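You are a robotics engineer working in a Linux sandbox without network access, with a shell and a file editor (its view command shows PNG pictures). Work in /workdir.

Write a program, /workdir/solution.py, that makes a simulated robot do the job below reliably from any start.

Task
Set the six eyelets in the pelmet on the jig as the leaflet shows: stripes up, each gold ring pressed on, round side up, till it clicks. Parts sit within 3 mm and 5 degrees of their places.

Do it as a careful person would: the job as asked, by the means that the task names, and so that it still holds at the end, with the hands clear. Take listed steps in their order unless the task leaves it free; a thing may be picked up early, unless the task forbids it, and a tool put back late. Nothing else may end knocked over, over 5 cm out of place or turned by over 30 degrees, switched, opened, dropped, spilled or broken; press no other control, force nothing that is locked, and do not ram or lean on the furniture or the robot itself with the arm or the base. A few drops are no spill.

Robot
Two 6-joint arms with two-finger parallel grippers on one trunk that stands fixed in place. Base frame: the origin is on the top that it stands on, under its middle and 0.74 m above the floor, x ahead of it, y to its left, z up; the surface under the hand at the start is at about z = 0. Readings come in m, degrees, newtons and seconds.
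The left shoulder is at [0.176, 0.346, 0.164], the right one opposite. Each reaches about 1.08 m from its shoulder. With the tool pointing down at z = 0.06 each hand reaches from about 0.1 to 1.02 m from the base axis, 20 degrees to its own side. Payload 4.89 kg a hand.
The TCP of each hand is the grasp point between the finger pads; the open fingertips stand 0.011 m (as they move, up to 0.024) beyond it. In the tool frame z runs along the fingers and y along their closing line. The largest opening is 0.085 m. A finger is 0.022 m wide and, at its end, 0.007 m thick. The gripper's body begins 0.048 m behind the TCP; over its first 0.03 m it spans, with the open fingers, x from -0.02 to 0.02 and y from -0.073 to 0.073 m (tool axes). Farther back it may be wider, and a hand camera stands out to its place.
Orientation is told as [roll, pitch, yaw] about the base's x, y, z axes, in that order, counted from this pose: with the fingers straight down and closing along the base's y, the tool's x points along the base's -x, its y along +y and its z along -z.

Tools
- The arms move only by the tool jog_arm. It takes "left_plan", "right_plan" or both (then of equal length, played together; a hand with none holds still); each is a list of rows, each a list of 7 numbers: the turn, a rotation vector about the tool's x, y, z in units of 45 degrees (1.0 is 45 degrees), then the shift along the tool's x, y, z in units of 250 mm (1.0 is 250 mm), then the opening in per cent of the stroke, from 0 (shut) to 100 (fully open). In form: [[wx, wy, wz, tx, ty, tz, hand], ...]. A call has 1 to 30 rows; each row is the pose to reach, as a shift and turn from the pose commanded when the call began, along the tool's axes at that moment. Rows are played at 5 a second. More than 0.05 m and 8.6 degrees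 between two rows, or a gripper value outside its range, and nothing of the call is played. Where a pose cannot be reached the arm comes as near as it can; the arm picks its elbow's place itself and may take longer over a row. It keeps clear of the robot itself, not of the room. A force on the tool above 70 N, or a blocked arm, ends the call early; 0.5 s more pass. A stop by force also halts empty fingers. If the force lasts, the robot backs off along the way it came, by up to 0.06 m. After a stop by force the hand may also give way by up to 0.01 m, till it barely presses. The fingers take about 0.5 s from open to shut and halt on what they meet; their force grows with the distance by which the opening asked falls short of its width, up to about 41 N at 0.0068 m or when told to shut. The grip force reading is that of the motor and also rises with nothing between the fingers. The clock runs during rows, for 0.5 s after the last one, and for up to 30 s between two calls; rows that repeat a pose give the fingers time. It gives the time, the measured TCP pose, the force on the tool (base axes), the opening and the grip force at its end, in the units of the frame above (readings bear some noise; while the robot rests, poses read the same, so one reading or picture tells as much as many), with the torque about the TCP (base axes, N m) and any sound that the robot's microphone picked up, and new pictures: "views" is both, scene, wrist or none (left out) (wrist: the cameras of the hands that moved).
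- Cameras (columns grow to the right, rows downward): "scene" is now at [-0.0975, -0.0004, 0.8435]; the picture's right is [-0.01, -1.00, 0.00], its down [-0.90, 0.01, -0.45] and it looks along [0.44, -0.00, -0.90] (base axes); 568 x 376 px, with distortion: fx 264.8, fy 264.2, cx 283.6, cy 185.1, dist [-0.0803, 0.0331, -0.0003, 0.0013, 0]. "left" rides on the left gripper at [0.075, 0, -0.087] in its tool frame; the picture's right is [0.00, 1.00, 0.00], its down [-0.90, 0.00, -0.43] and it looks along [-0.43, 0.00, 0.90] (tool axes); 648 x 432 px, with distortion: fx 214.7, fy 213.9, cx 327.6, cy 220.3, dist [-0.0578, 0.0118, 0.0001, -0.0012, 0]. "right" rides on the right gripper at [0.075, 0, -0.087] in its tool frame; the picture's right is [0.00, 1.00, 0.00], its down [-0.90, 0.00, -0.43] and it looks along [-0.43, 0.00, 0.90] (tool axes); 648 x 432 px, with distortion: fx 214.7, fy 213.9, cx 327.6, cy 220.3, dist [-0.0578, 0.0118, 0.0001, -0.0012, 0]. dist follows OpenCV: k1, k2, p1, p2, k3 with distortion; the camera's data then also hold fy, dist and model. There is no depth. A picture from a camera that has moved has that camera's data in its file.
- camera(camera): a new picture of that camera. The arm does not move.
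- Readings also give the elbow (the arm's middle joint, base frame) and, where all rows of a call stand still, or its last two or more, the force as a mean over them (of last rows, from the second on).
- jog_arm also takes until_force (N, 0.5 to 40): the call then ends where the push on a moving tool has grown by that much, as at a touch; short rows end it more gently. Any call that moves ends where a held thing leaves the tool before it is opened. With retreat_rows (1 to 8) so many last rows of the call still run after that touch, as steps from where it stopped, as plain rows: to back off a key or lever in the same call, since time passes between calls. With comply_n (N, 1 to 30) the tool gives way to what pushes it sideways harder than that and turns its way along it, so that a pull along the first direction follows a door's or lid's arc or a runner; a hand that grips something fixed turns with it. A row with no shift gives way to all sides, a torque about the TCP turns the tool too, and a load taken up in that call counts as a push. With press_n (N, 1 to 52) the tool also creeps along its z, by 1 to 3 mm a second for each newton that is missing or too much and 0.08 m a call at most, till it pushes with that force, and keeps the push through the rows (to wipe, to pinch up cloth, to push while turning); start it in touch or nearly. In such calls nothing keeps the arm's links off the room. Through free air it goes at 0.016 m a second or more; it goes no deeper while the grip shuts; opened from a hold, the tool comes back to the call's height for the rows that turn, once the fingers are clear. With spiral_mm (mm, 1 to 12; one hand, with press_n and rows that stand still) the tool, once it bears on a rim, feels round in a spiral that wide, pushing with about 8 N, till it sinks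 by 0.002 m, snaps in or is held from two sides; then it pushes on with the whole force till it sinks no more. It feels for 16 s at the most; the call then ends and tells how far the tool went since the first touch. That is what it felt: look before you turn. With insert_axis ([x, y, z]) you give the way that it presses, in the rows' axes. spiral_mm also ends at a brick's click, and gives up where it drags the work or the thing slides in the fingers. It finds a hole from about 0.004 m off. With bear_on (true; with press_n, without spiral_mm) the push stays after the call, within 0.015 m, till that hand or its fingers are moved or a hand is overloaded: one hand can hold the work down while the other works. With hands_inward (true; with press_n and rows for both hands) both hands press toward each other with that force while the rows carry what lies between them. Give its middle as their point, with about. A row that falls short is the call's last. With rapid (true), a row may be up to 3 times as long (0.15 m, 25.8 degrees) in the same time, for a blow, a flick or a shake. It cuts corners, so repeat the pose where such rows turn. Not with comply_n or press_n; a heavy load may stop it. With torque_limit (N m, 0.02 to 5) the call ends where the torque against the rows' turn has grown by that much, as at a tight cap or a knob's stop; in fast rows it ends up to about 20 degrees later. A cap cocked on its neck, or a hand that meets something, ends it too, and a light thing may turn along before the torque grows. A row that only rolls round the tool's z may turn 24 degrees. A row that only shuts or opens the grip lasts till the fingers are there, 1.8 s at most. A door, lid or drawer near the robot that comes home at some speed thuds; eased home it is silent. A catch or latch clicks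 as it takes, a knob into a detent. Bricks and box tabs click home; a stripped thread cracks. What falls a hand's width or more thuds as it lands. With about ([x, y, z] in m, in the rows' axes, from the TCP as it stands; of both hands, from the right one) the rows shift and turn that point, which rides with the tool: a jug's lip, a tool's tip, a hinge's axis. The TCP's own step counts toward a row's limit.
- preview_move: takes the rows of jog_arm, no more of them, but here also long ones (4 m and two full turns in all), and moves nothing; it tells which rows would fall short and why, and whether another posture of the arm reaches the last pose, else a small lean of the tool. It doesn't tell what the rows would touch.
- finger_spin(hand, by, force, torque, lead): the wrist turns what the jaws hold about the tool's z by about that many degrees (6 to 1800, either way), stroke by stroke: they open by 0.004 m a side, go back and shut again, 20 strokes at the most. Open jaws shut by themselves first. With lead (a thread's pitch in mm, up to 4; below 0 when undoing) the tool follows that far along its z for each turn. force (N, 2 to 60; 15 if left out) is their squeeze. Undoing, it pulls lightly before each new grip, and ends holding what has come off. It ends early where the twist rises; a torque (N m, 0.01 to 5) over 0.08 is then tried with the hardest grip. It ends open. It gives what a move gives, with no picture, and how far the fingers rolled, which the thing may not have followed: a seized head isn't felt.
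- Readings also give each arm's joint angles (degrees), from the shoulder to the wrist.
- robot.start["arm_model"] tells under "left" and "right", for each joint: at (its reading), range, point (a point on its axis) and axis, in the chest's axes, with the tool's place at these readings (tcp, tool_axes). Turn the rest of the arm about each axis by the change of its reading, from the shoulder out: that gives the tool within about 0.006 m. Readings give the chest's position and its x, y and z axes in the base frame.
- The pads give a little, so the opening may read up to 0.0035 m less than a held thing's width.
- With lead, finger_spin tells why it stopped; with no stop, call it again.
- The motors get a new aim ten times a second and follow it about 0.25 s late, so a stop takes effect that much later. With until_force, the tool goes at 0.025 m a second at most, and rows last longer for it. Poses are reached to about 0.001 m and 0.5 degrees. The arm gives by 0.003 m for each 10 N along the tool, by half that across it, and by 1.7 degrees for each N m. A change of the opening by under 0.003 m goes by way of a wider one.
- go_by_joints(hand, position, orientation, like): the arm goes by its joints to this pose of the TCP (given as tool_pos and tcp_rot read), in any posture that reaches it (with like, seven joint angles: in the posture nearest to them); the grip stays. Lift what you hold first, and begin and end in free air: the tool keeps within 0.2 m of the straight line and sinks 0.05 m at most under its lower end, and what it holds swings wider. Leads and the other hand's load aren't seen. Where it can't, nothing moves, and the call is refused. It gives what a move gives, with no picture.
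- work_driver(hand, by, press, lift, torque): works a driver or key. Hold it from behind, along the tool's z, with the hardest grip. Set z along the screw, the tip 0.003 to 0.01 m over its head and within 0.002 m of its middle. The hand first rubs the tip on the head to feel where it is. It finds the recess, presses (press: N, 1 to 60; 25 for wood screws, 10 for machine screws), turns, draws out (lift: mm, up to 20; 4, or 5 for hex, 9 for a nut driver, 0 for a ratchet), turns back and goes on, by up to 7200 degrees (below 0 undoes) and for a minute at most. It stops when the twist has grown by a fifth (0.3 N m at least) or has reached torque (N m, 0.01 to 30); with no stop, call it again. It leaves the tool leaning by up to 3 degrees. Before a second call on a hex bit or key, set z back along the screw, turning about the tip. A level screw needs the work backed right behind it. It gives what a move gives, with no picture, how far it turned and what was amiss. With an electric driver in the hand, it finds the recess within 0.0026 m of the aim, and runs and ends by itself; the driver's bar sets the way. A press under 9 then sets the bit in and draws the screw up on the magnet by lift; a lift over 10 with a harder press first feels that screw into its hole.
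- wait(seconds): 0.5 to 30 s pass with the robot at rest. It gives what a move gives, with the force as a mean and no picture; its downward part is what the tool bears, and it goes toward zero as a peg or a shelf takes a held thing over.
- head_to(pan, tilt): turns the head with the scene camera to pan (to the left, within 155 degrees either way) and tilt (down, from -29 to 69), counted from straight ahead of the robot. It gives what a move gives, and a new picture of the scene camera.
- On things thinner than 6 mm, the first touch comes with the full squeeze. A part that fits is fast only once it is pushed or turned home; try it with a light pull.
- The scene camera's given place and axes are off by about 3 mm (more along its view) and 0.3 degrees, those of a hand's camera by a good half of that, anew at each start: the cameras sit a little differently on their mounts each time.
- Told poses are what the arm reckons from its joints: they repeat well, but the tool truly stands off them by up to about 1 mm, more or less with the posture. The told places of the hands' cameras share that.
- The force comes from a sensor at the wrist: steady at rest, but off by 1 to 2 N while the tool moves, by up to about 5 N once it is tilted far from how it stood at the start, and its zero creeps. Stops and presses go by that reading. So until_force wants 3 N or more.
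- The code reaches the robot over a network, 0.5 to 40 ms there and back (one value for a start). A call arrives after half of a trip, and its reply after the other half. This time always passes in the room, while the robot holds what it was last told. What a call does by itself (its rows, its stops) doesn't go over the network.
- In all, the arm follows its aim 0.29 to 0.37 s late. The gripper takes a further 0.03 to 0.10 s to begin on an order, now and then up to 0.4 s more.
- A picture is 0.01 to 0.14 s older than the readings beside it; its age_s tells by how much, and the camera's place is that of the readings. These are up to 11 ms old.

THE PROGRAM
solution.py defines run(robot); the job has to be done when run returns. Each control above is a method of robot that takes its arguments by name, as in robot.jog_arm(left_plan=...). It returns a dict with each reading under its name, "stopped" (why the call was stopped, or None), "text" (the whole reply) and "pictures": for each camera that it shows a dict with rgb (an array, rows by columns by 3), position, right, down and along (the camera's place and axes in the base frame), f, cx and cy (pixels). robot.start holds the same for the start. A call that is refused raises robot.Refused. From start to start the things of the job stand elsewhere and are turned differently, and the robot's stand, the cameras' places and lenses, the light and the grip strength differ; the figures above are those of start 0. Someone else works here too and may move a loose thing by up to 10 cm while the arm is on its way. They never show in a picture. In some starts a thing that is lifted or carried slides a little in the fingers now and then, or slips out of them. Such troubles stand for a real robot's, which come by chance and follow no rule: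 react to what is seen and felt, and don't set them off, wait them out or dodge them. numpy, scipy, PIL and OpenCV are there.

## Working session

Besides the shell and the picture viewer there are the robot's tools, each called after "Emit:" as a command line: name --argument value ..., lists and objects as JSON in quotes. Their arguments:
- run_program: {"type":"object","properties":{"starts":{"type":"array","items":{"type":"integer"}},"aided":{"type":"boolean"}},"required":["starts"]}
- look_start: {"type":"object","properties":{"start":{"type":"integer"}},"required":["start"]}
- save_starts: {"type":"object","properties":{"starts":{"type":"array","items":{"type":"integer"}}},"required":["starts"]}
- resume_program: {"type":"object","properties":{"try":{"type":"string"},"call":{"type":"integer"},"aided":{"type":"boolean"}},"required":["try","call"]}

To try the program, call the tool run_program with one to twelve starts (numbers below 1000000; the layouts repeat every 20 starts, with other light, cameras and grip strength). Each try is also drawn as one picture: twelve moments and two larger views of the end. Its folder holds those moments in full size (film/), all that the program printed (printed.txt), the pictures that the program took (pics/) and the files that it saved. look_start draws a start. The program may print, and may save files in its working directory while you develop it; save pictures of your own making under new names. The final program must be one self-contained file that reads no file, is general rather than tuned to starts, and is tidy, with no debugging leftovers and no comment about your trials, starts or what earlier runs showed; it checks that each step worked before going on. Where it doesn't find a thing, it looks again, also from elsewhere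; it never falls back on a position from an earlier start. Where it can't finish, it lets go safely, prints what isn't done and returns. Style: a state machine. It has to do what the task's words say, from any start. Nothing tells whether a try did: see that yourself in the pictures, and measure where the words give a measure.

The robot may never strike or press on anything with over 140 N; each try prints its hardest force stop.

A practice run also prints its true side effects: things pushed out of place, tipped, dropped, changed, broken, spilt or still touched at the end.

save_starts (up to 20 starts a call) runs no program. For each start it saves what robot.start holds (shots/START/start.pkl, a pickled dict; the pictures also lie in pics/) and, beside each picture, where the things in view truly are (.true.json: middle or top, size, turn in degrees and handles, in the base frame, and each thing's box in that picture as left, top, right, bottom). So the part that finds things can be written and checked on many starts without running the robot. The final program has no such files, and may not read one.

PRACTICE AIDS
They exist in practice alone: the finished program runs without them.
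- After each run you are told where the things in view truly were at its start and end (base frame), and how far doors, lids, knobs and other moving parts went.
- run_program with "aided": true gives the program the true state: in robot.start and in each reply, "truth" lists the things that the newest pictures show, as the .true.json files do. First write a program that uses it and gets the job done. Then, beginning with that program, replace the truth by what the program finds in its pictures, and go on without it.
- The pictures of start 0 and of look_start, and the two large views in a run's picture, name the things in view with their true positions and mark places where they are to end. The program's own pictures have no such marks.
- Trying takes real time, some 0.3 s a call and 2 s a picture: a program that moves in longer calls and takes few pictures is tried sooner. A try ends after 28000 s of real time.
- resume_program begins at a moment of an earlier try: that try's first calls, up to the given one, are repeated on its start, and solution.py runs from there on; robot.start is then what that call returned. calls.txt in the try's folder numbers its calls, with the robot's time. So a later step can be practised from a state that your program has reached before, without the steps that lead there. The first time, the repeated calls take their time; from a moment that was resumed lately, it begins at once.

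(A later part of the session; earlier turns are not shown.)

View /workdir/v/scenes0.png

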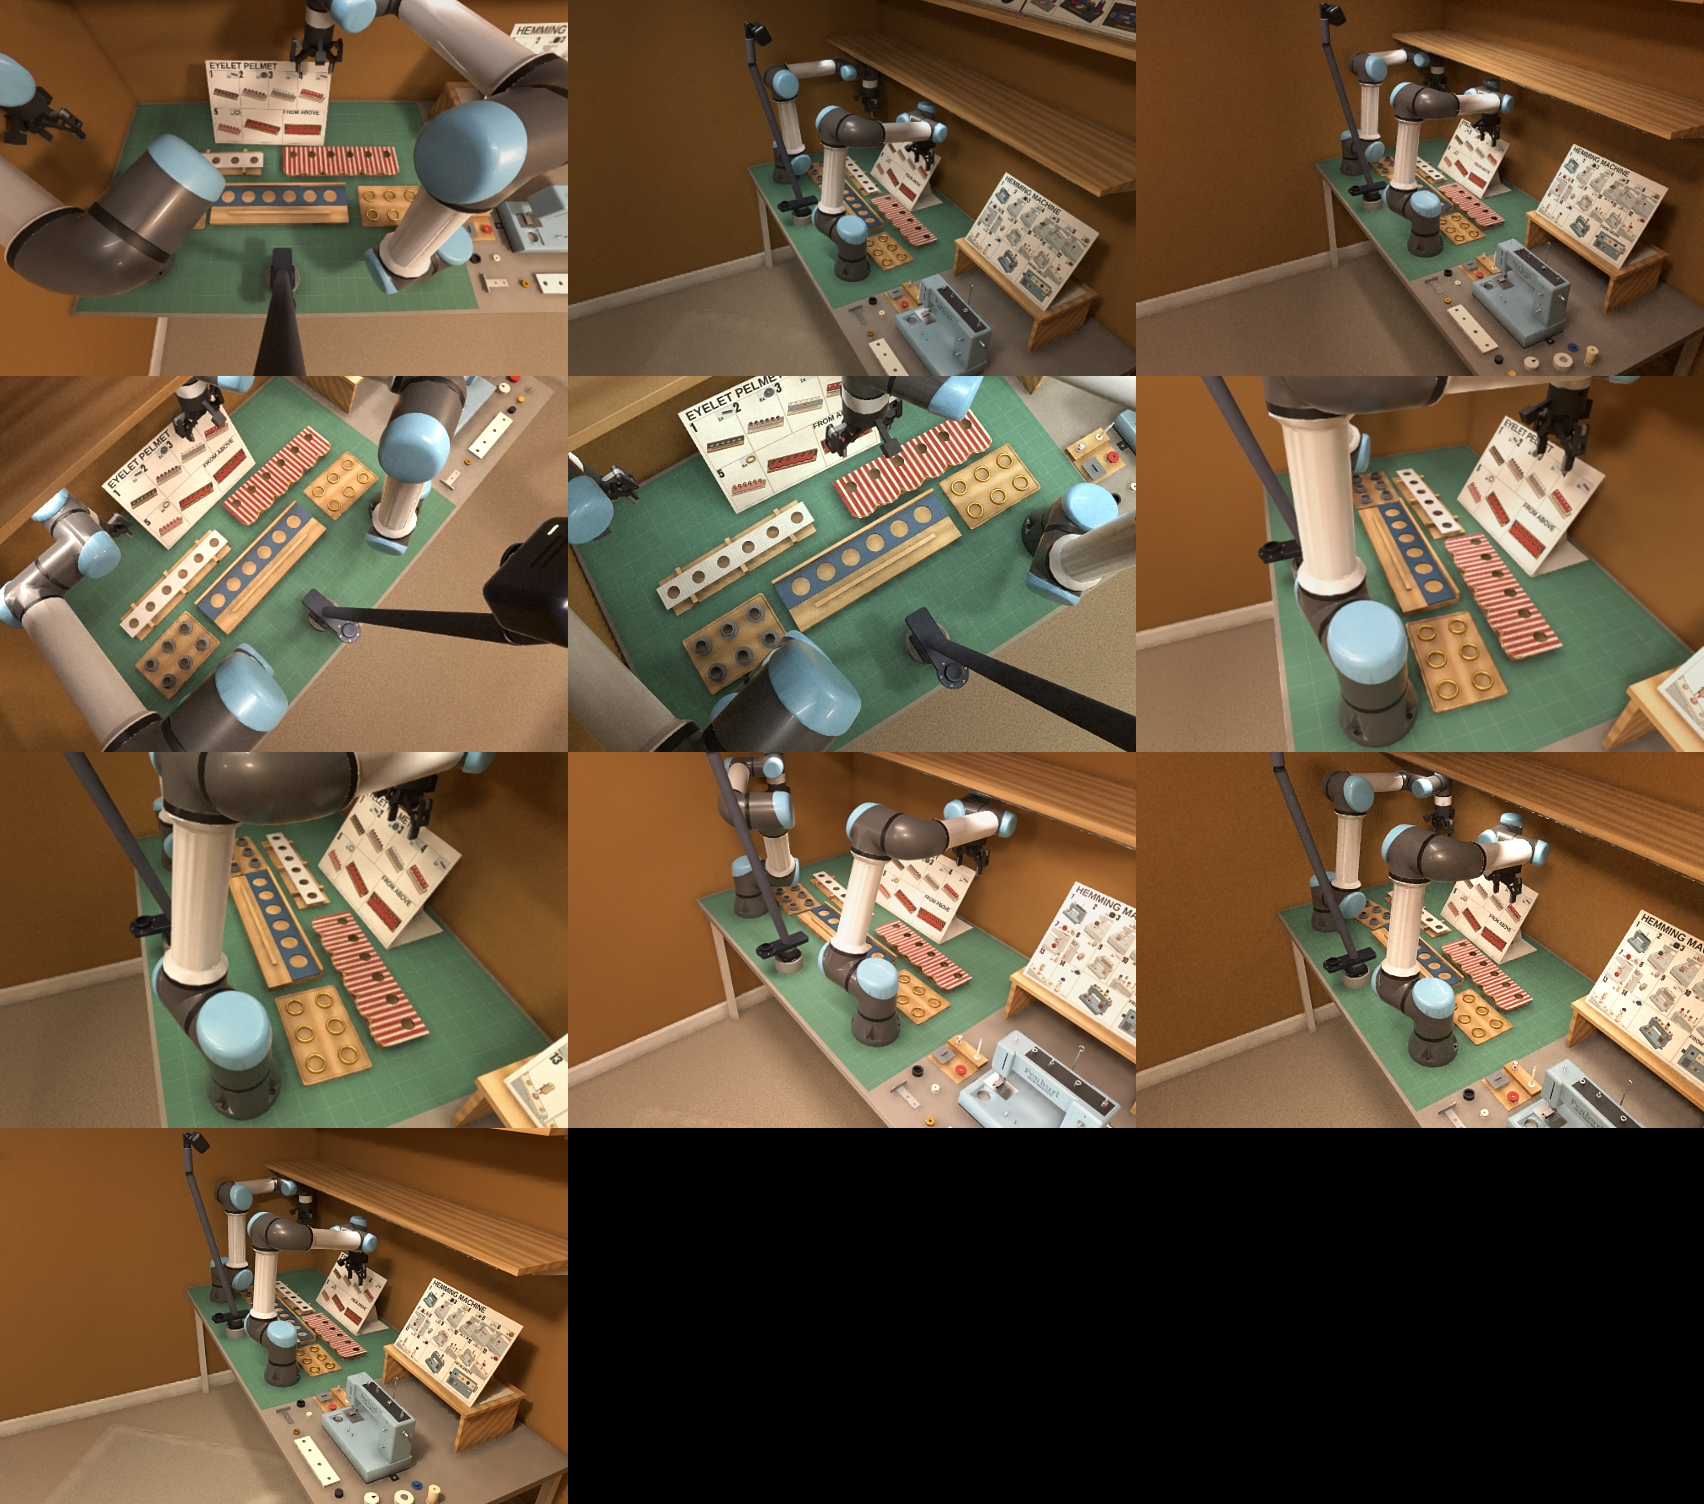

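View /workdir/v/r0.png

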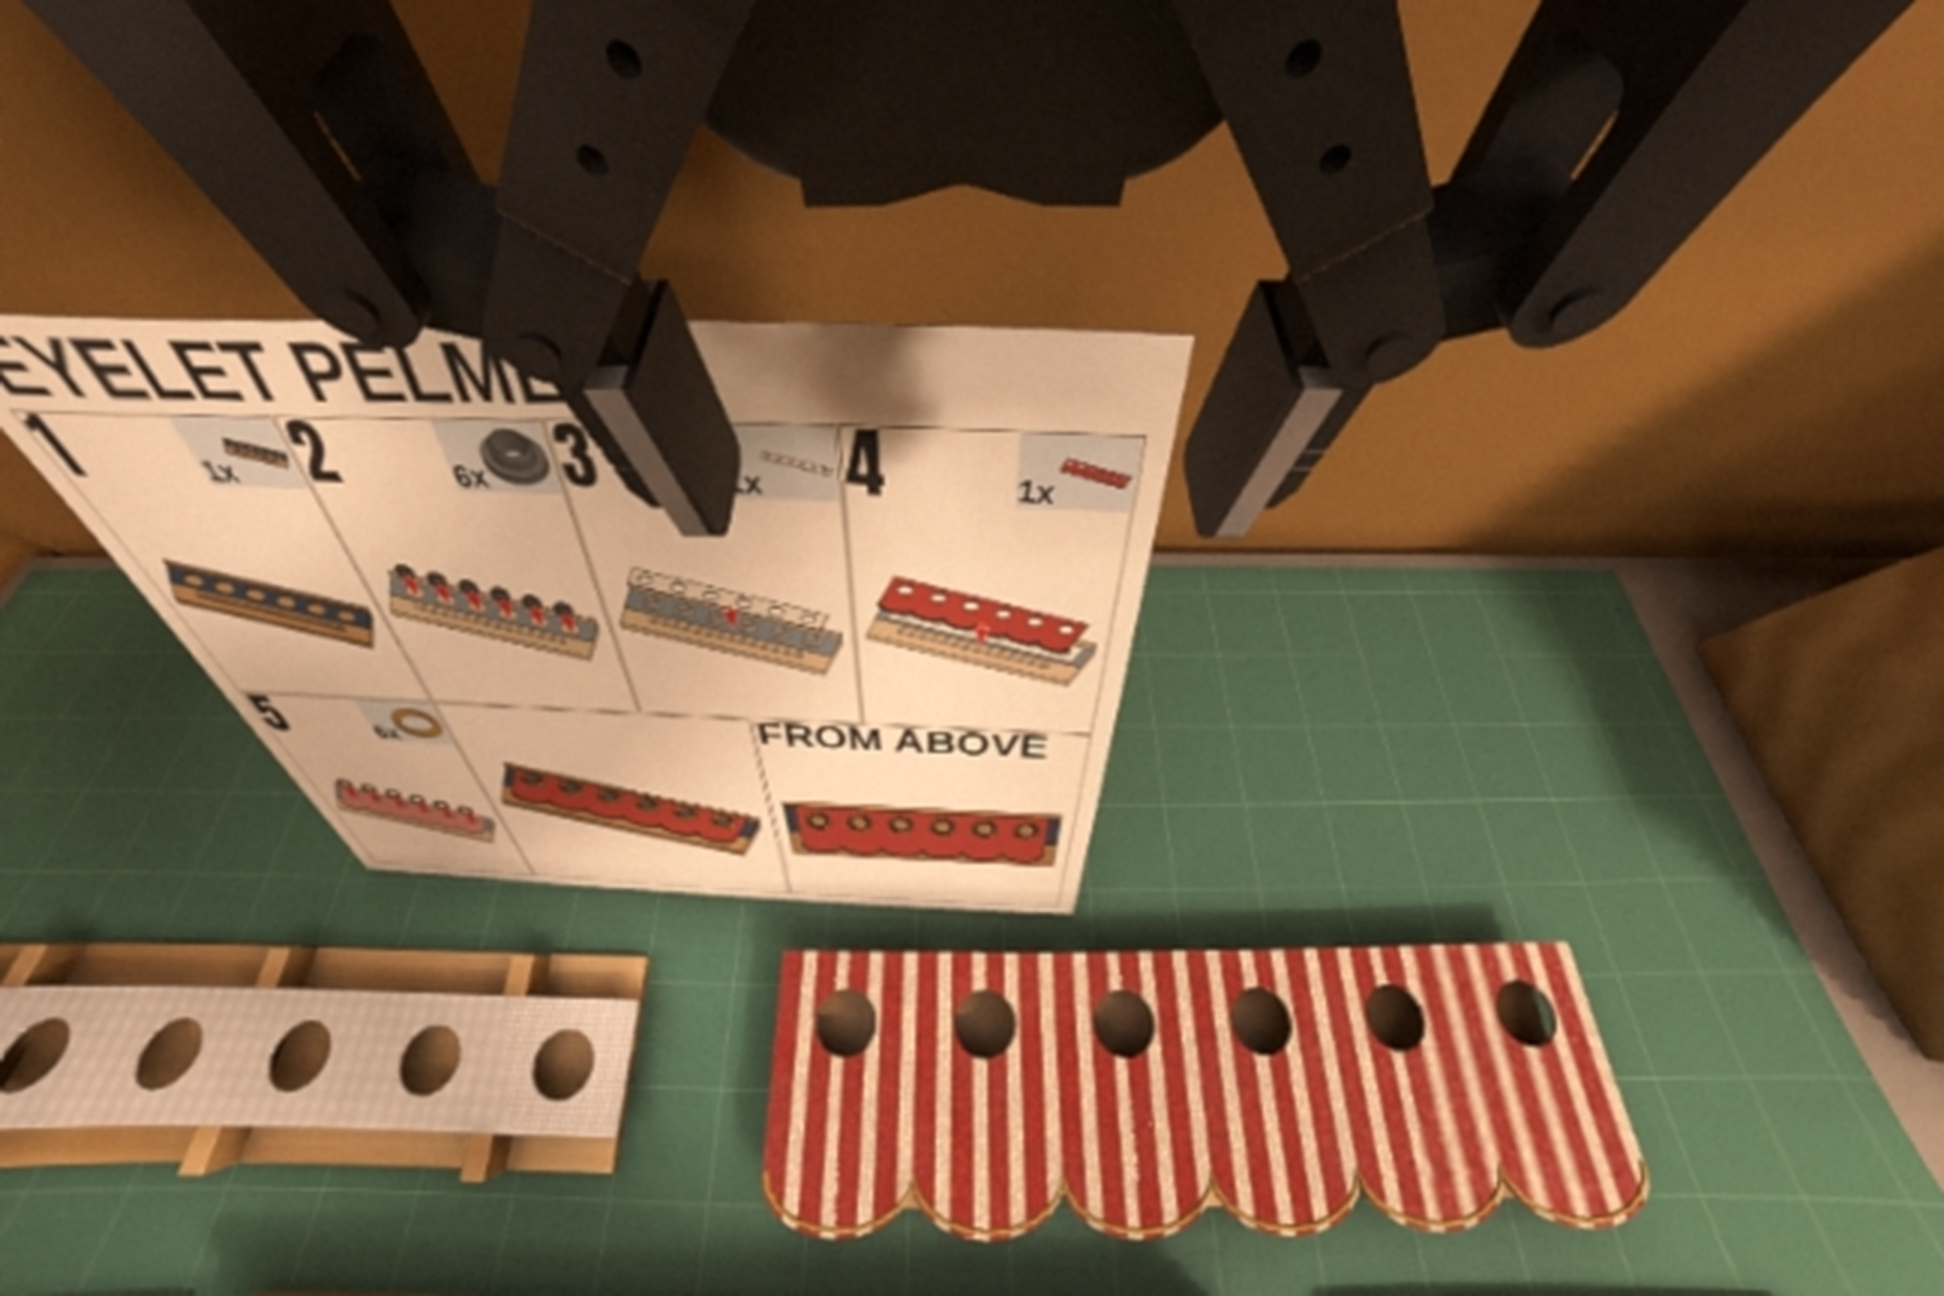

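```bash
cd /workdir && python3 -c "
import json,pickle
for s in range(20):
    d=pickle.load(open(f'shots/{s}/start.pkl','rb'))
    T={}
    for c in ['scene','left','right']:
        for t in json.load(open(f'shots/{s}/pics/000_{c}.true.json'))['things']:
            T[(t['name'],tuple(t['centre']))]=t
    print('---',s,d['left_tool_pos'],d['left_tcp_rot'],d['right_tool_pos'],d['right_tcp_rot'],d['chest position'],d.get('head pan, tilt'),d['pictures']['scene']['position'], d['pictures']['left']['f'], d['pictures']['left']['rgb'].shape)
    seen=set()
    for (n,c),t in sorted(T.items()):
        if n in seen: continue
        seen.add(n)
        cnt=sum(1 for k in T if k[0]==n)
        print('   ',n,cnt,c,t['size'],t['yaw'],t['tilt'])
" | head -120
```

```text
--- 0 [0.3158, 0.5709, 0.313] [0.0, 0.0, 0.0] [0.5522, -0.0981, 0.3113] [0.0, 0.0, 0.1] [-0.0, -0.0001, 0.164] [-0.4, 63.6] [-9.750e-02 -4.000e-04  8.435e-01] 214.7 (432, 648, 3)
    back ring tray 1 (0.234, 0.374, 0.005) [0.225, 0.15, 0.009] -89.0 0
    buckram strip 1 (0.414, 0.277, 0.025) [0.416, 0.06, 0.002] -90.0 0
    eyelet collar 6 (0.197, 0.446, 0.014) [0.044, 0.044, 0.018] -89.0 0
    eyelet ring 5 (0.203, -0.379, 0.009) [0.044, 0.044, 0.008] -91.0 0
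    leaflet 1 (0.595, 0.045, 0.133) [0.42, 0.193, 0.265] -92.0 0
    pelmet rest 1 (0.41, -0.215, 0.012) [0.4, 0.1, 0.024] -90.0 0
    striped pelmet 1 (0.409, -0.215, 0.026) [0.42, 0.121, 0.003] -90.0 0
--- 1 [0.5234, 0.3429, 0.3265] [0.0, 0.0, 0.0] [0.5367, -0.1634, 0.2547] [0.0, 0.0, 0.0] [-0.0001, 0.0001, 0.164] None [-0.5657 -1.7445  1.2693] 214.7 (432, 648, 3)
    buckram rest 1 (0.414, 0.257, 0.012) [0.4, 0.1, 0.024] -93.0 0
    buckram strip 1 (0.414, 0.257, 0.025) [0.416, 0.06, 0.002] -93.0 0
    eyelet collar 5 (0.216, 0.317, 0.014) [0.044, 0.044, 0.018] -90.0 0
    eyelet ring 6 (0.198, -0.301, 0.009) [0.044, 0.044, 0.008] -86.0 0
    leaflet 1 (0.588, 0.05, 0.133) [0.42, 0.193, 0.265] -90.0 0
    pelmet rest 1 (0.41, -0.215, 0.012) [0.4, 0.1, 0.024] -90.0 0
    striped pelmet 1 (0.409, -0.215, 0.026) [0.42, 0.121, 0.003] -90.0 0
--- 2 [0.6048, 0.4609, 0.3253] [0.0, 0.0, 0.0] [0.5441, -0.1383, 0.277] [-0.1, 0.0, 0.0] [0.0001, -0.0001, 0.1639] None [-0.6965 -1.828   1.0979] 214.7 (432, 648, 3)
    buckram rest 1 (0.406, 0.272, 0.012) [0.4, 0.1, 0.024] -89.0 0
    buckram strip 1 (0.406, 0.272, 0.025) [0.416, 0.06, 0.002] -89.0 0
    eyelet collar 4 (0.2, 0.306, 0.014) [0.044, 0.044, 0.018] -92.0 0
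    eyelet ring 6 (0.214, -0.436, 0.009) [0.044, 0.044, 0.008] -90.0 0
    eyelet setting jig 1 (0.245, 0.01, 0.019) [0.46, 0.14, 0.038] -90.0 0
    leaflet 1 (0.585, 0.028, 0.133) [0.42, 0.193, 0.265] -89.0 0
    pelmet rest 1 (0.395, -0.22, 0.012) [0.4, 0.1, 0.024] -91.0 0
    striped pelmet 1 (0.395, -0.22, 0.026) [0.42, 0.121, 0.003] -91.0 0
--- 3 [0.4934, 0.2666, 0.2844] [0.0, 0.0, 0.0] [0.5491, -0.1134, 0.3236] [0.0, 0.0, 0.0] [-0.0, -0.0001, 0.164] None [0.0031 0.1818 1.1378] 214.7 (432, 648, 3)
    buckram rest 1 (0.41, 0.235, 0.012) [0.4, 0.1, 0.024] -90.0 0
    buckram strip 1 (0.41, 0.235, 0.025) [0.416, 0.06, 0.002] -90.0 0
    eyelet collar 6 (0.211, 0.458, 0.014) [0.044, 0.044, 0.018] -89.0 0
    eyelet ring 6 (0.204, -0.45, 0.009) [0.044, 0.044, 0.008] -93.0 0
    leaflet 1 (0.611, -0.033, 0.133) [0.42, 0.193, 0.265] -89.0 0
    striped pelmet 1 (0.419, -0.259, 0.026) [0.42, 0.121, 0.003] -92.0 0
--- 4 [0.5015, 0.4121, 0.349] [0.0, 0.0, 0.0] [0.3845, -0.0533, 0.3379] [0.0, 0.0, 0.0] [-0.0001, -0.0, 0.164] None [0.0349 0.1827 1.1322] 214.7 (432, 648, 3)
    buckram strip 1 (0.421, 0.282, 0.025) [0.416, 0.06, 0.002] -89.0 0
    eyelet collar 6 (0.196, 0.456, 0.014) [0.044, 0.044, 0.018] -89.0 0
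    eyelet ring 6 (0.214, -0.436, 0.009) [0.044, 0.044, 0.008] -90.0 0
    eyelet setting jig 1 (0.245, 0.01, 0.019) [0.46, 0.14, 0.038] -90.0 0
    leaflet 1 (0.607, 0.018, 0.133) [0.42, 0.193, 0.265] -93.0 0
    striped pelmet 1 (0.395, -0.224, 0.026) [0.42, 0.121, 0.003] -91.0 0
--- 5 [0.2971, 0.5688, 0.2934] [0.0, 0.0, -0.1] [0.534, -0.1732, 0.3203] [0.0, 0.0, 0.0] [-0.0, 0.0, 0.1641] None [ 0.0075 -0.8003  0.6717] 214.7 (432, 648, 3)
    buckram strip 1 (0.396, 0.236, 0.025) [0.416, 0.06, 0.002] -89.0 0
    eyelet collar 6 (0.214, 0.31, 0.014) [0.044, 0.044, 0.018] -90.0 0
    eyelet ring 6 (0.196, -0.431, 0.009) [0.044, 0.044, 0.008] -94.0 0
    leaflet 1 (0.61, 0.014, 0.133) [0.42, 0.193, 0.265] -87.0 0
    pelmet rest 1 (0.407, -0.216, 0.012) [0.4, 0.1, 0.024] -93.0 0
    striped pelmet 1 (0.406, -0.216, 0.026) [0.42, 0.121, 0.003] -93.0 0
--- 6 [0.5741, 0.3057, 0.2435] [0.0, 0.1, 0.1] [0.5567, -0.0715, 0.3033] [0.1, -0.1, 0.0] [-0.0002, 0.0, 0.1639] None [ 0.0306 -0.76    0.744 ] 214.7 (432, 648, 3)
    back ring tray 1 (0.246, 0.378, 0.005) [0.225, 0.15, 0.009] -86.0 0
    buckram rest 1 (0.399, 0.242, 0.012) [0.4, 0.1, 0.024] -90.0 0
    buckram strip 1 (0.399, 0.242, 0.025) [0.416, 0.06, 0.002] -90.0 0
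    eyelet collar 4 (0.215, 0.303, 0.014) [0.044, 0.044, 0.018] -86.0 0
    eyelet ring 6 (0.212, -0.431, 0.009) [0.044, 0.044, 0.008] -93.0 0
    leaflet 1 (0.597, 0.032, 0.133) [0.42, 0.193, 0.265] -86.0 0
    pelmet rest 1 (0.408, -0.242, 0.012) [0.4, 0.1, 0.024] -91.0 0
    striped pelmet 1 (0.407, -0.242, 0.026) [0.42, 0.121, 0.003] -91.0 0
--- 7 [0.3018, 0.5717, 0.3077] [0.0, 0.0, 0.2] [0.6501, -0.2022, 0.2787] [0.0, 0.0, 0.0] [0.0001, -0.0002, 0.1639] None [-0.5864 -1.1827  1.0639] 214.7 (432, 648, 3)
    back ring tray 1 (0.245, 0.382, 0.005) [0.225, 0.15, 0.009] -97.0 0
    buckram strip 1 (0.417, 0.281, 0.025) [0.416, 0.06, 0.002] -95.0 0
    eyelet collar 6 (0.2, 0.313, 0.014) [0.044, 0.044, 0.018] -97.0 0
    eyelet ring 5 (0.206, -0.377, 0.009) [0.044, 0.044, 0.008] -89.0 0
    leaflet 1 (0.612, -0.015, 0.133) [0.42, 0.193, 0.265] -89.0 0
    pelmet rest 1 (0.405, -0.237, 0.012) [0.4, 0.1, 0.024] -94.0 0
    striped pelmet 1 (0.405, -0.237, 0.026) [0.42, 0.121, 0.003] -94.0 0
--- 8 [0.6359, 0.4249, 0.2784] [0.0, 0.0, 0.0] [0.5476, -0.1237, 0.2536] [0.0, 0.0, 0.0] [0.0001, 0.0, 0.1638] None [-0.4831 -1.262   1.0651] 214.7 (432, 648, 3)
    buckram rest 1 (0.42, 0.291, 0.012) [0.4, 0.1, 0.024] -88.0 0
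    buckram strip 1 (0.42, 0.291, 0.025) [0.416, 0.06, 0.002] -88.0 0
    eyelet collar 5 (0.209, 0.385, 0.014) [0.044, 0.044, 0.018] -77.0 0
    eyelet ring 5 (0.213, -0.37, 0.009) [0.044, 0.044, 0.008] -89.0 0
    eyelet setting jig 1 (0.245, 0.01, 0.019) [0.46, 0.14, 0.038] -90.0 0
    leaflet 1 (0.597, 0.017, 0.133) [0.42, 0.193, 0.265] -91.0 0
    pelmet rest 1 (0.401, -0.215, 0.012) [0.4, 0.1, 0.024] -93.0 0
    striped pelmet 1 (0.401, -0.215, 0.026) [0.42, 0.121, 0.003] -93.0 0
--- 9 [0.583, 0.47, 0.3281] [0.0, 0.0, 0.0] [0.5339, -0.1722, 0.2554] [0.0, 0.0, 0.0] [-0.0001, -0.0, 0.1638] None [-0.5677 -1.9001  1.108 ] 214.7 (432, 648, 3)
    buckram rest 1 (0.397, 0.252, 0.012) [0.4, 0.1, 0.024] -88.0 0
    buckram strip 1 (0.397, 0.252, 0.025) [0.416, 0.06, 0.002] -88.0 0
    eyelet collar 1 (0.197, 0.379, 0.014) [0.044, 0.044, 0.018] -89.0 0
    eyelet ring 6 (0.2, -0.363, 0.009) [0.044, 0.044, 0.008] -90.0 0
    eyelet setting jig 1 (0.245, 0.01, 0.019) [0.46, 0.14, 0.038] -90.0 0
    front ring tray 1 (0.236, -0.362, 0.005) [0.225, 0.15, 0.009] -90.0 0
    leaflet 1 (0.605, -0.039, 0.133) [0.42, 0.193, 0.265] -90.0 0
    pelmet rest 1 (0.396, -0.217, 0.012) [0.4, 0.1, 0.024] -89.0 0
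    striped pelmet 1 (0.396, -0.217, 0.026) [0.42, 0.121, 0.003] -89.0 0
--- 10 [0.6214, 0.3922, 0.3336] [0.0, 0.0, 0.1] [0.5523, -0.0955, 0.3035] [0.0, 0.0, 0.0] [0.0001, -0.0, 0.1641] None [ 0.0265 -0.94    0.4953] 214.7 (432, 648, 3)
    buckram strip 1 (0.413, 0.247, 0.025) [0.416, 0.06, 0.002] -87.0 0
    eyelet collar 6 (0.203, 0.329, 0.014) [0.044, 0.044, 0.018] -95.0 0
    eyelet ring 6 (0.198, -0.283, 0.009) [0.044, 0.044, 0.008] -88.0 0
    leaflet 1 (0.62, 0.059, 0.133) [0.42, 0.193, 0.265] -89.0 0
    pelmet rest 1 (0.421, -0.303, 0.012) [0.4, 0.1, 0.024] -90.0 0
    striped pelmet 1 (0.42, -0.303, 0.026) [0.42, 0.121, 0.003] -90.0 0
--- 11 [0.3094, 0.5662, 0.2968] [0.0, 0.1, -0.1] [0.549, -0.1142, 0.2484] [-0.1, 0.0, 0.0] [0.0002, 0.0001, 0.1639] None [0.0353 0.1721 1.1641] 214.7 (432, 648, 3)
    buckram strip 1 (0.404, 0.249, 0.025) [0.416, 0.06, 0.002] -90.0 0
    eyelet collar 6 (0.219, 0.306, 0.014) [0.044, 0.044, 0.018] -92.0 0
    eyelet ring 6 (0.194, -0.446, 0.009) [0.044, 0.044, 0.008] -95.0 0
    leaflet 1 (0.605, 0.051, 0.133) [0.42, 0.193, 0.265] -95.0 0
    pelmet rest 1 (0.395, -0.238, 0.012) [0.4, 0.1, 0.024] -89.0 0
    striped pelmet 1 (0.394, -0.238, 0.026) [0.42, 0.121, 0.003] -89.0 0
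--- 12 [0.5592, 0.293, 0.2866] [-0.1, -0.2, 0.0] [0.5541, -0.0876, 0.2707] [0.0, 0.0, 0.0] [-0.0001, 0.0, 0.1641] None [0.0185 0.1806 1.1297] 214.7 (432, 648, 3)
    back ring tray 1 (0.249, 0.383, 0.005) [0.225, 0.15, 0.009] -85.0 0
    buckram rest 1 (0.405, 0.248, 0.012) [0.4, 0.1, 0.024] -89.0 0
    buckram strip 1 (0.405, 0.248, 0.025) [0.416, 0.06, 0.002] -89.0 0
    eyelet collar 3 (0.278, 0.459, 0.014) [0.044, 0.044, 0.018] -85.0 0
    eyelet ring 6 (0.202, -0.295, 0.009) [0.044, 0.044, 0.008] -84.0 0
    eyelet setting jig 1 (0.245, 0.01, 0.019) [0.46, 0.14, 0.038] -90.0 0
    leaflet 1 (0.61, 0.016, 0.133) [0.42, 0.193, 0.265] -93.0 0
    pelmet rest 1 (0.41, -0.242, 0.012) [0.4, 0.1, 0.024] -92.0 0
    striped pelmet 1 (0.41, -0.242, 0.026) [0.42, 0.121, 0.003] -92.0 0
--- 13 [0.6359, 0.4149, 0.2775] [-0.1, 0.1, 0.2] [0.5512, -0.1058, 0.3268] [0.0, 0.0, 0.0] [-0.0001, -0.0002, 0.1641] None [-0.5869 -1.7174  1.2782] 214.7 (432, 648, 3)
    buckram rest 1 (0.402, 0.284, 0.012) [0.4, 0.1, 0.024] -93.0 0
    buckram strip 1 (0.402, 0.284, 0.025) [0.416, 0.06, 0.002] -93.0 0
    eyelet collar 4 (0.204, 0.394, 0.014) [0.044, 0.044, 0.018] -86.0 0
    eyelet ring 6 (0.206, -0.433, 0.009) [0.044, 0.044, 0.008] -92.0 0
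    leaflet 1 (0.593, -0.059, 0.133) [0.42, 0.193, 0.265] -87.0 0
    pelmet rest 1 (0.397, -0.222, 0.012) [0.4, 0.1, 0.024] -89.0 0
    striped pelmet 1 (0.396, -0.222, 0.026) [0.42, 0.121, 0.003] -89.0 0
--- 14 [0.2931, 0.5673, 0.3338] [0.0, 0.1, 0.0] [0.5548, -0.0815, 0.3137] [0.0, 0.0, 0.0] [-0.0001, -0.0001, 0.1639] None [ 0.0014 -0.8671  0.7094] 214.7 (432, 648, 3)
    back ring tray 1 (0.258, 0.396, 0.005) [0.225, 0.15, 0.009] -96.0 0
    buckram strip 1 (0.41, 0.235, 0.025) [0.416, 0.06, 0.002] -90.0 0
    eyelet collar 6 (0.215, 0.327, 0.014) [0.044, 0.044, 0.018] -96.0 0
    eyelet ring 6 (0.196, -0.442, 0.009) [0.044, 0.044, 0.008] -98.0 0
    leaflet 1 (0.617, -0.036, 0.133) [0.42, 0.193, 0.265] -90.0 0
```

View /workdir/v/scenes1.png

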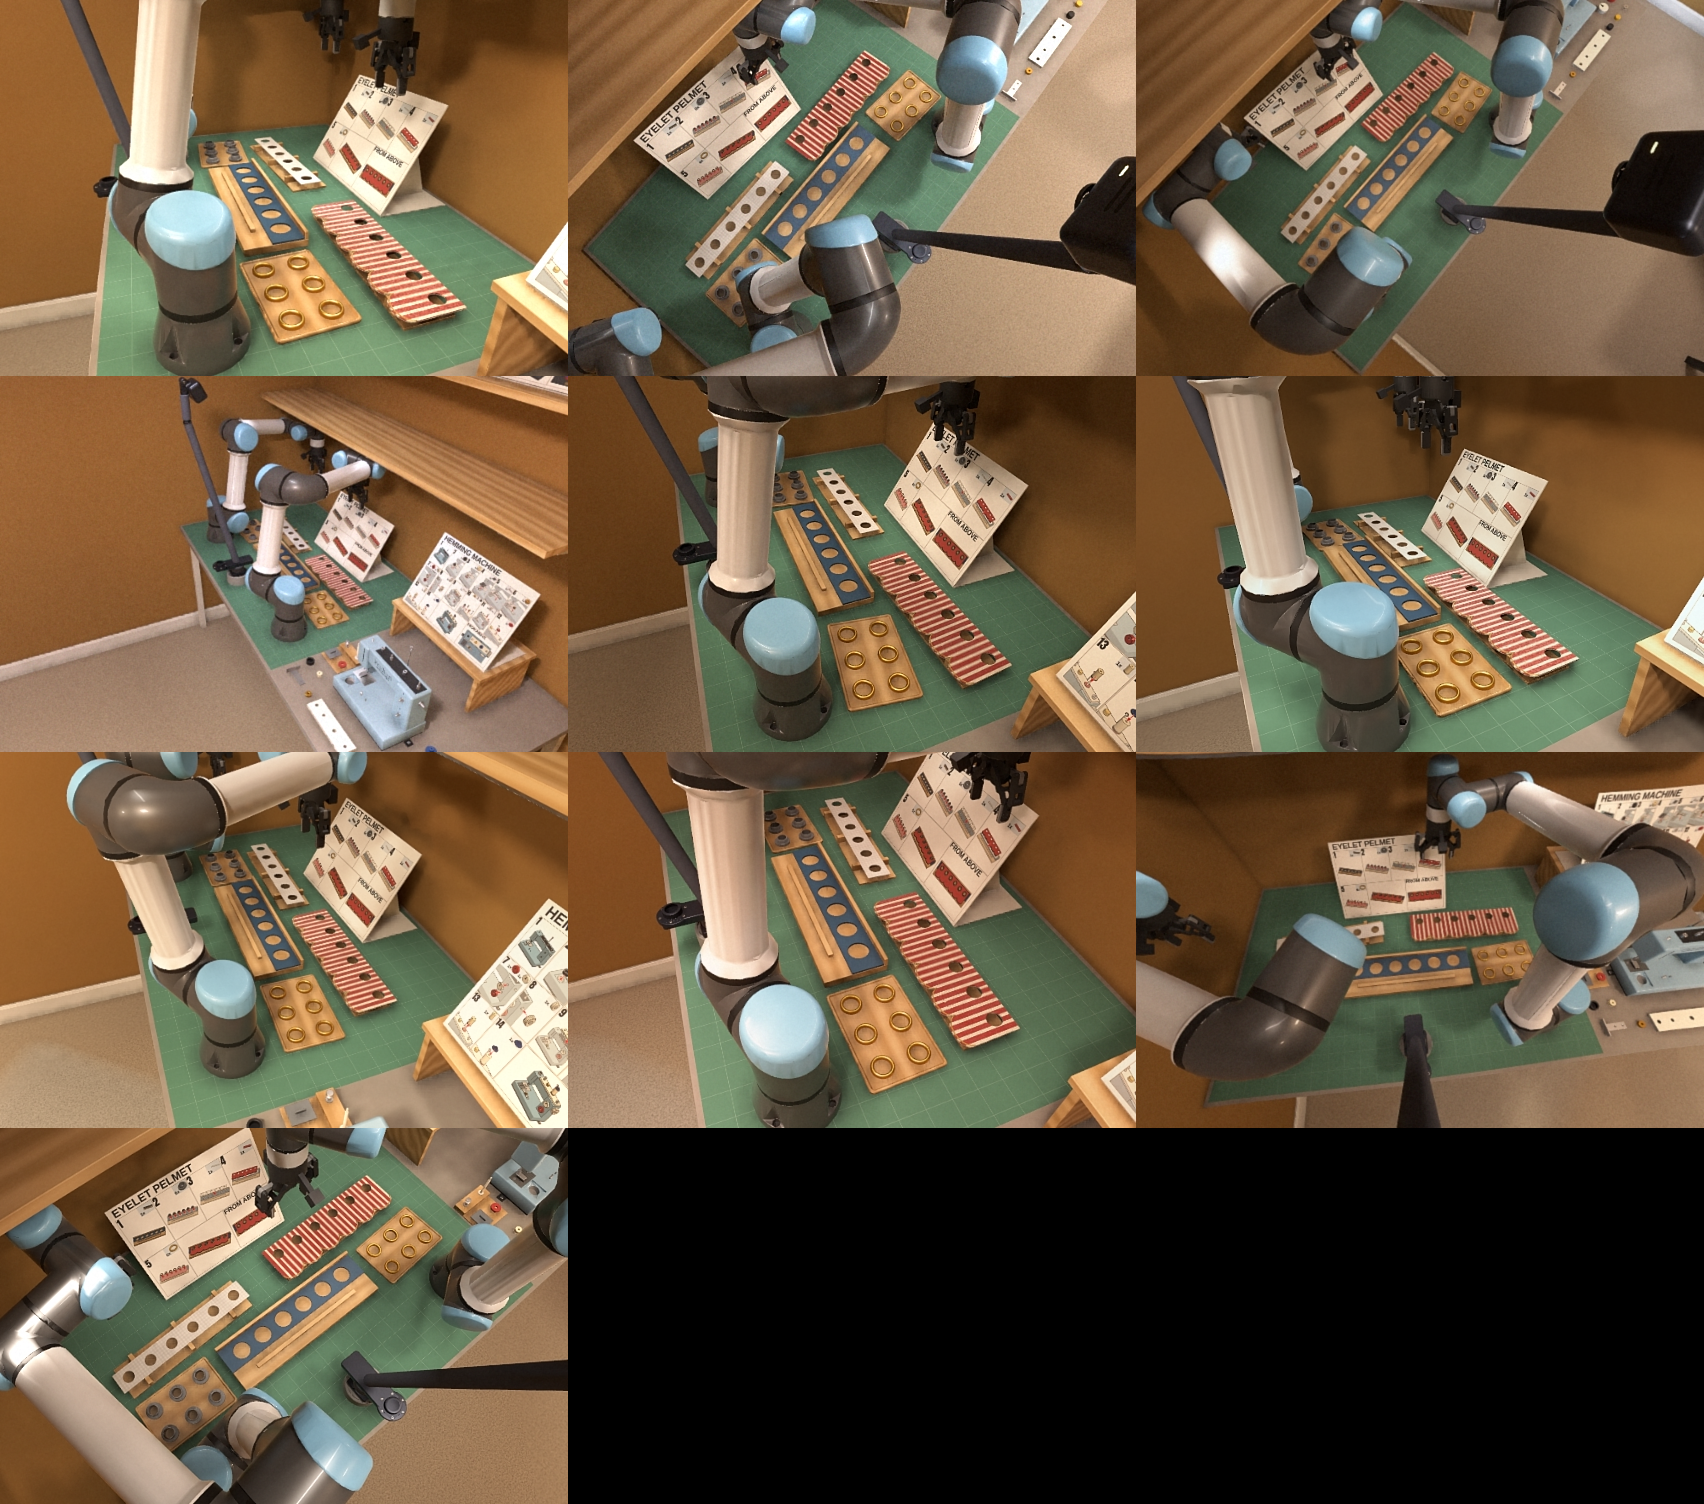

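Emit:
look_start --start 4

```text
t: 0.0
left_tool_pos: [0.5015, 0.4121, 0.349]
left_tcp_rot: [0.0, 0.0, 0.0]
left_contact_force: [0.0, 0.0, 0.0]
left_wrist_torque: [0.0, 0.0, 0.0]
left_grip_width: 0.0851
left_finger_force: 0.1
left_joint angles: [-16.6, -9.6, 0.0, 98.5, 88.8, 90.0, -16.6]
left_elbow: [-0.006, 0.3933, 0.5832]
right_tool_pos: [0.3845, -0.0533, 0.3379]
right_tcp_rot: [0.0, 0.0, 0.0]
right_contact_force: [0.0, 0.0, 0.0]
right_wrist_torque: [0.0, 0.0, 0.0]
right_grip_width: 0.0851
right_finger_force: 0.1
right_joint angles: [32.6, -2.8, 0.0, 94.1, 91.3, 90.0, 32.6]
right_elbow: [0.0391, -0.425, 0.5889]
chest position: [-0.0001, -0.0, 0.164]
chest axes: [[1.0, 0.0, 0.0], [0.0, 1.0, 0.0], [0.0, 0.0, 1.0]]
pictures: runs/002_start4/pics/000_scene.png, runs/002_start4/pics/000_right.png, runs/002_start4/pics/000_left.png
```

```bash
cd /workdir && python3 -c "
import json,pickle,numpy as np,collections
A=collections.defaultdict(list)
for s in range(20):
    d=pickle.load(open(f'shots/{s}/start.pkl','rb'))
    T={}
    for c in ['scene','left','right']:
        for t in json.load(open(f'shots/{s}/pics/000_{c}.true.json'))['things']:
            T[(t['name'],tuple(t['centre']))]=t
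    for (n,c),t in T.items(): A[n].append(list(c)+[t['yaw'],t['tilt']]+t['size'])
    print(s,d['left_tool_pos'],d['left_joint angles'],d['right_tool_pos'],d['right_joint angles'],d['pictures']['left']['f'],d['pictures']['left']['cx'],d['pictures']['right']['dist'])
np.set_printoptions(suppress=True,linewidth=200)
for n,a in A.items():
    a=np.array(a);print(n,len(a),a.min(0),a.max(0))
"
```

```text
0 [0.3158, 0.5709, 0.313] [-57.4, -32.1, 0.0, 117.6, 85.5, 90.0, -57.4] [0.5522, -0.0981, 0.3113] [20.0, 11.1, 0.0, 83.0, 94.1, 90.0, 19.9] 214.7 327.6 [-0.0578  0.0118  0.0001 -0.0012  0.    ]
1 [0.5234, 0.3429, 0.3265] [-7.1, -5.6, 0.0, 98.3, 92.7, 90.0, -7.1] [0.5367, -0.1634, 0.2547] [13.9, 5.8, 0.0, 97.5, 103.3, 90.0, 13.9] 214.7 327.6 [-0.0578  0.0118  0.0001 -0.0012  0.    ]
2 [0.6048, 0.4609, 0.3253] [-18.5, 5.2, 0.0, 87.7, 92.9, 90.0, -18.5] [0.5441, -0.1383, 0.277] [16.4, 7.8, 0.0, 91.9, 99.6, 90.1, 16.4] 214.7 327.6 [-0.0578  0.0118  0.0001 -0.0012  0.    ]
3 [0.4934, 0.2666, 0.2844] [2.5, -6.4, 0.0, 105.2, 98.8, 90.0, 2.6] [0.5491, -0.1134, 0.3236] [18.6, 9.5, 0.0, 83.1, 92.6, 90.0, 18.7] 214.7 327.6 [-0.0578  0.0118  0.0001 -0.0012  0.    ]
4 [0.5015, 0.4121, 0.349] [-16.6, -9.6, 0.0, 98.5, 88.8, 90.0, -16.6] [0.3845, -0.0533, 0.3379] [32.6, -2.8, 0.0, 94.1, 91.3, 90.0, 32.6] 214.7 327.6 [-0.0578  0.0118  0.0001 -0.0012  0.    ]
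5 [0.2971, 0.5688, 0.2934] [-60.7, -35.3, 0.0, 121.7, 86.4, 90.0, -60.8] [0.534, -0.1732, 0.3203] [13.0, 3.5, 0.0, 90.3, 93.8, 90.0, 13.0] 214.7 327.6 [-0.0578  0.0118  0.0001 -0.0012  0.    ]
6 [0.5741, 0.3057, 0.2435] [-2.2, 4.2, 0.0, 100.9, 105.0, 90.0, -2.2] [0.5567, -0.0715, 0.3033] [22.3, 13.7, 0.0, 81.0, 94.7, 89.9, 22.3] 214.7 327.6 [-0.0578  0.0118  0.0001 -0.0012  0.    ]
7 [0.3018, 0.5717, 0.3077] [-60.1, -34.1, 0.0, 119.1, 85.0, 90.0, -59.9] [0.6501, -0.2022, 0.2787] [8.0, 17.2, 0.0, 80.0, 97.2, 90.0, 8.0] 214.7 327.6 [-0.0578  0.0118  0.0001 -0.0012  0.    ]
8 [0.6359, 0.4249, 0.2784] [-13.9, 9.9, 0.0, 89.2, 99.1, 90.0, -13.9] [0.5476, -0.1237, 0.2536] [17.7, 9.8, 0.0, 93.0, 102.8, 90.0, 17.8] 214.7 327.6 [-0.0578  0.0118  0.0001 -0.0012  0.    ]
9 [0.583, 0.47, 0.3281] [-20.2, 2.2, 0.0, 90.5, 92.7, 90.0, -20.2] [0.5339, -0.1722, 0.2554] [13.1, 4.9, 0.0, 98.4, 103.3, 90.0, 13.1] 214.7 327.6 [-0.0578  0.0118  0.0001 -0.0012  0.    ]
10 [0.6214, 0.3922, 0.3336] [-11.0, 7.3, 0.0, 84.1, 91.4, 90.0, -10.9] [0.5523, -0.0955, 0.3035] [20.2, 11.3, 0.0, 83.8, 95.2, 90.0, 20.3] 214.7 327.6 [-0.0578  0.0118  0.0001 -0.0012  0.    ]
11 [0.3094, 0.5662, 0.2968] [-57.9, -33.6, 0.0, 120.5, 86.9, 90.1, -58.0] [0.549, -0.1142, 0.2484] [18.6, 10.8, 0.0, 92.6, 103.5, 90.1, 18.6] 214.7 327.6 [-0.0578  0.0118  0.0001 -0.0012  0.    ]
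12 [0.5592, 0.293, 0.2866] [-0.9, 1.2, 0.0, 97.6, 99.1, 89.9, -0.9] [0.5541, -0.0876, 0.2707] [20.9, 12.7, 0.0, 86.9, 99.7, 90.0, 20.9] 214.7 327.6 [-0.0578  0.0118  0.0001 -0.0012  0.    ]
13 [0.6359, 0.4149, 0.2775] [-13.0, 10.0, 0.0, 89.3, 99.1, 89.9, -12.8] [0.5512, -0.1058, 0.3268] [19.3, 10.2, 0.0, 81.7, 92.0, 90.0, 19.3] 214.7 327.6 [-0.0578  0.0118  0.0001 -0.0012  0.    ]
14 [0.2931, 0.5673, 0.3338] [-61.3, -35.3, 0.0, 115.8, 80.5, 90.1, -61.3] [0.5548, -0.0815, 0.3137] [21.4, 12.7, 0.0, 80.6, 93.3, 90.0, 21.5] 214.7 327.6 [-0.0578  0.0118  0.0001 -0.0012  0.    ]
15 [0.523, 0.3962, 0.3326] [-13.9, -6.5, 0.0, 98.2, 91.7, 90.0, -13.9] [0.384, -0.057, 0.3483] [32.3, -3.3, 0.0, 93.0, 89.7, 90.0, 32.2] 214.7 327.6 [-0.0578  0.0118  0.0001 -0.0012  0.    ]
16 [0.2926, 0.5717, 0.2565] [-62.0, -35.8, 0.0, 127.3, 91.5, 90.0, -62.0] [0.3714, -0.1124, 0.3436] [26.8, -10.2, 0.0, 99.7, 89.5, 90.0, 26.8] 214.7 327.6 [-0.0578  0.0118  0.0001 -0.0012  0.    ]
17 [0.5863, 0.3939, 0.3229] [-11.9, 2.5, 0.0, 90.9, 93.5, 90.0, -11.9] [0.5431, -0.1413, 0.3028] [16.0, 7.0, 0.0, 89.0, 96.0, 89.9, 16.1] 214.7 327.6 [-0.0578  0.0118  0.0001 -0.0012  0.    ]
18 [0.2873, 0.5723, 0.2878] [-63.1, -36.4, 0.0, 122.9, 86.5, 90.0, -63.1] [0.5455, -0.1306, 0.2685] [17.1, 8.7, 0.0, 92.2, 100.9, 90.0, 17.0] 214.7 327.6 [-0.0578  0.0118  0.0001 -0.0012  0.    ]
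19 [0.4355, 0.3534, 0.3396] [-10.5, -18.5, 0.0, 106.4, 88.0, 90.0, -10.6] [0.3839, -0.0579, 0.3466] [32.2, -3.4, 0.0, 93.3, 89.9, 90.0, 32.1] 214.7 327.6 [-0.0578  0.0118  0.0001 -0.0012  0.    ]
buckram strip 20 [  0.392   0.235   0.025 -95.      0.      0.416   0.06    0.002] [  0.424   0.291   0.025 -85.      0.      0.416   0.06    0.002]
striped pelmet 20 [  0.394  -0.306   0.026 -94.      0.      0.42    0.121   0.003] [  0.42   -0.215   0.026 -85.      0.      0.42    0.121   0.003]
eyelet collar 104 [  0.195   0.3     0.014 -97.      0.      0.044   0.044   0.018] [  0.301   0.475   0.014 -77.      0.      0.044   0.044   0.018]
eyelet ring 117 [  0.194  -0.454   0.009 -98.      0.      0.044   0.044   0.008] [  0.291  -0.279   0.009 -84.      0.      0.044   0.044   0.008]
leaflet 19 [  0.585  -0.059   0.133 -95.      0.      0.42    0.193   0.265] [  0.62    0.059   0.133 -86.      0.      0.42    0.193   0.265]
pelmet rest 15 [  0.395  -0.303   0.012 -94.      0.      0.4     0.1     0.024] [  0.421  -0.215   0.012 -89.      0.      0.4     0.1     0.024]
back ring tray 6 [  0.234   0.374   0.005 -97.      0.      0.225   0.15    0.009] [  0.258   0.396   0.005 -85.      0.      0.225   0.15    0.009]
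buckram rest 9 [  0.397   0.235   0.012 -93.      0.      0.4     0.1     0.024] [  0.42    0.291   0.012 -88.      0.      0.4     0.1     0.024]
eyelet setting jig 6 [  0.245   0.01    0.019 -90.      0.      0.46    0.14    0.038] [  0.245   0.01    0.019 -90.      0.      0.46    0.14    0.038]
front ring tray 1 [  0.236  -0.362   0.005 -90.      0.      0.225   0.15    0.009] [  0.236  -0.362   0.005 -90.      0.      0.225   0.15    0.009]
```

```bash
cd /workdir && ls runs/002_start4 runs/002_start4/pics; python3 -c "
from PIL import Image
im=Image.open('runs/002_start4/pics/000_scene.png'); im.resize((im.width*3,im.height*3),Image.LANCZOS).save('v/a.png')
im=Image.open('shots/4/pics/000_right.png').rotate(180); im.resize((im.width*3,im.height*3),Image.LANCZOS).save('v/b.png')
"
```

```text
runs/002_start4:
pics

runs/002_start4/pics:
000_left.json
000_left.png
000_right.json
000_right.png
000_scene.json
000_scene.png
```

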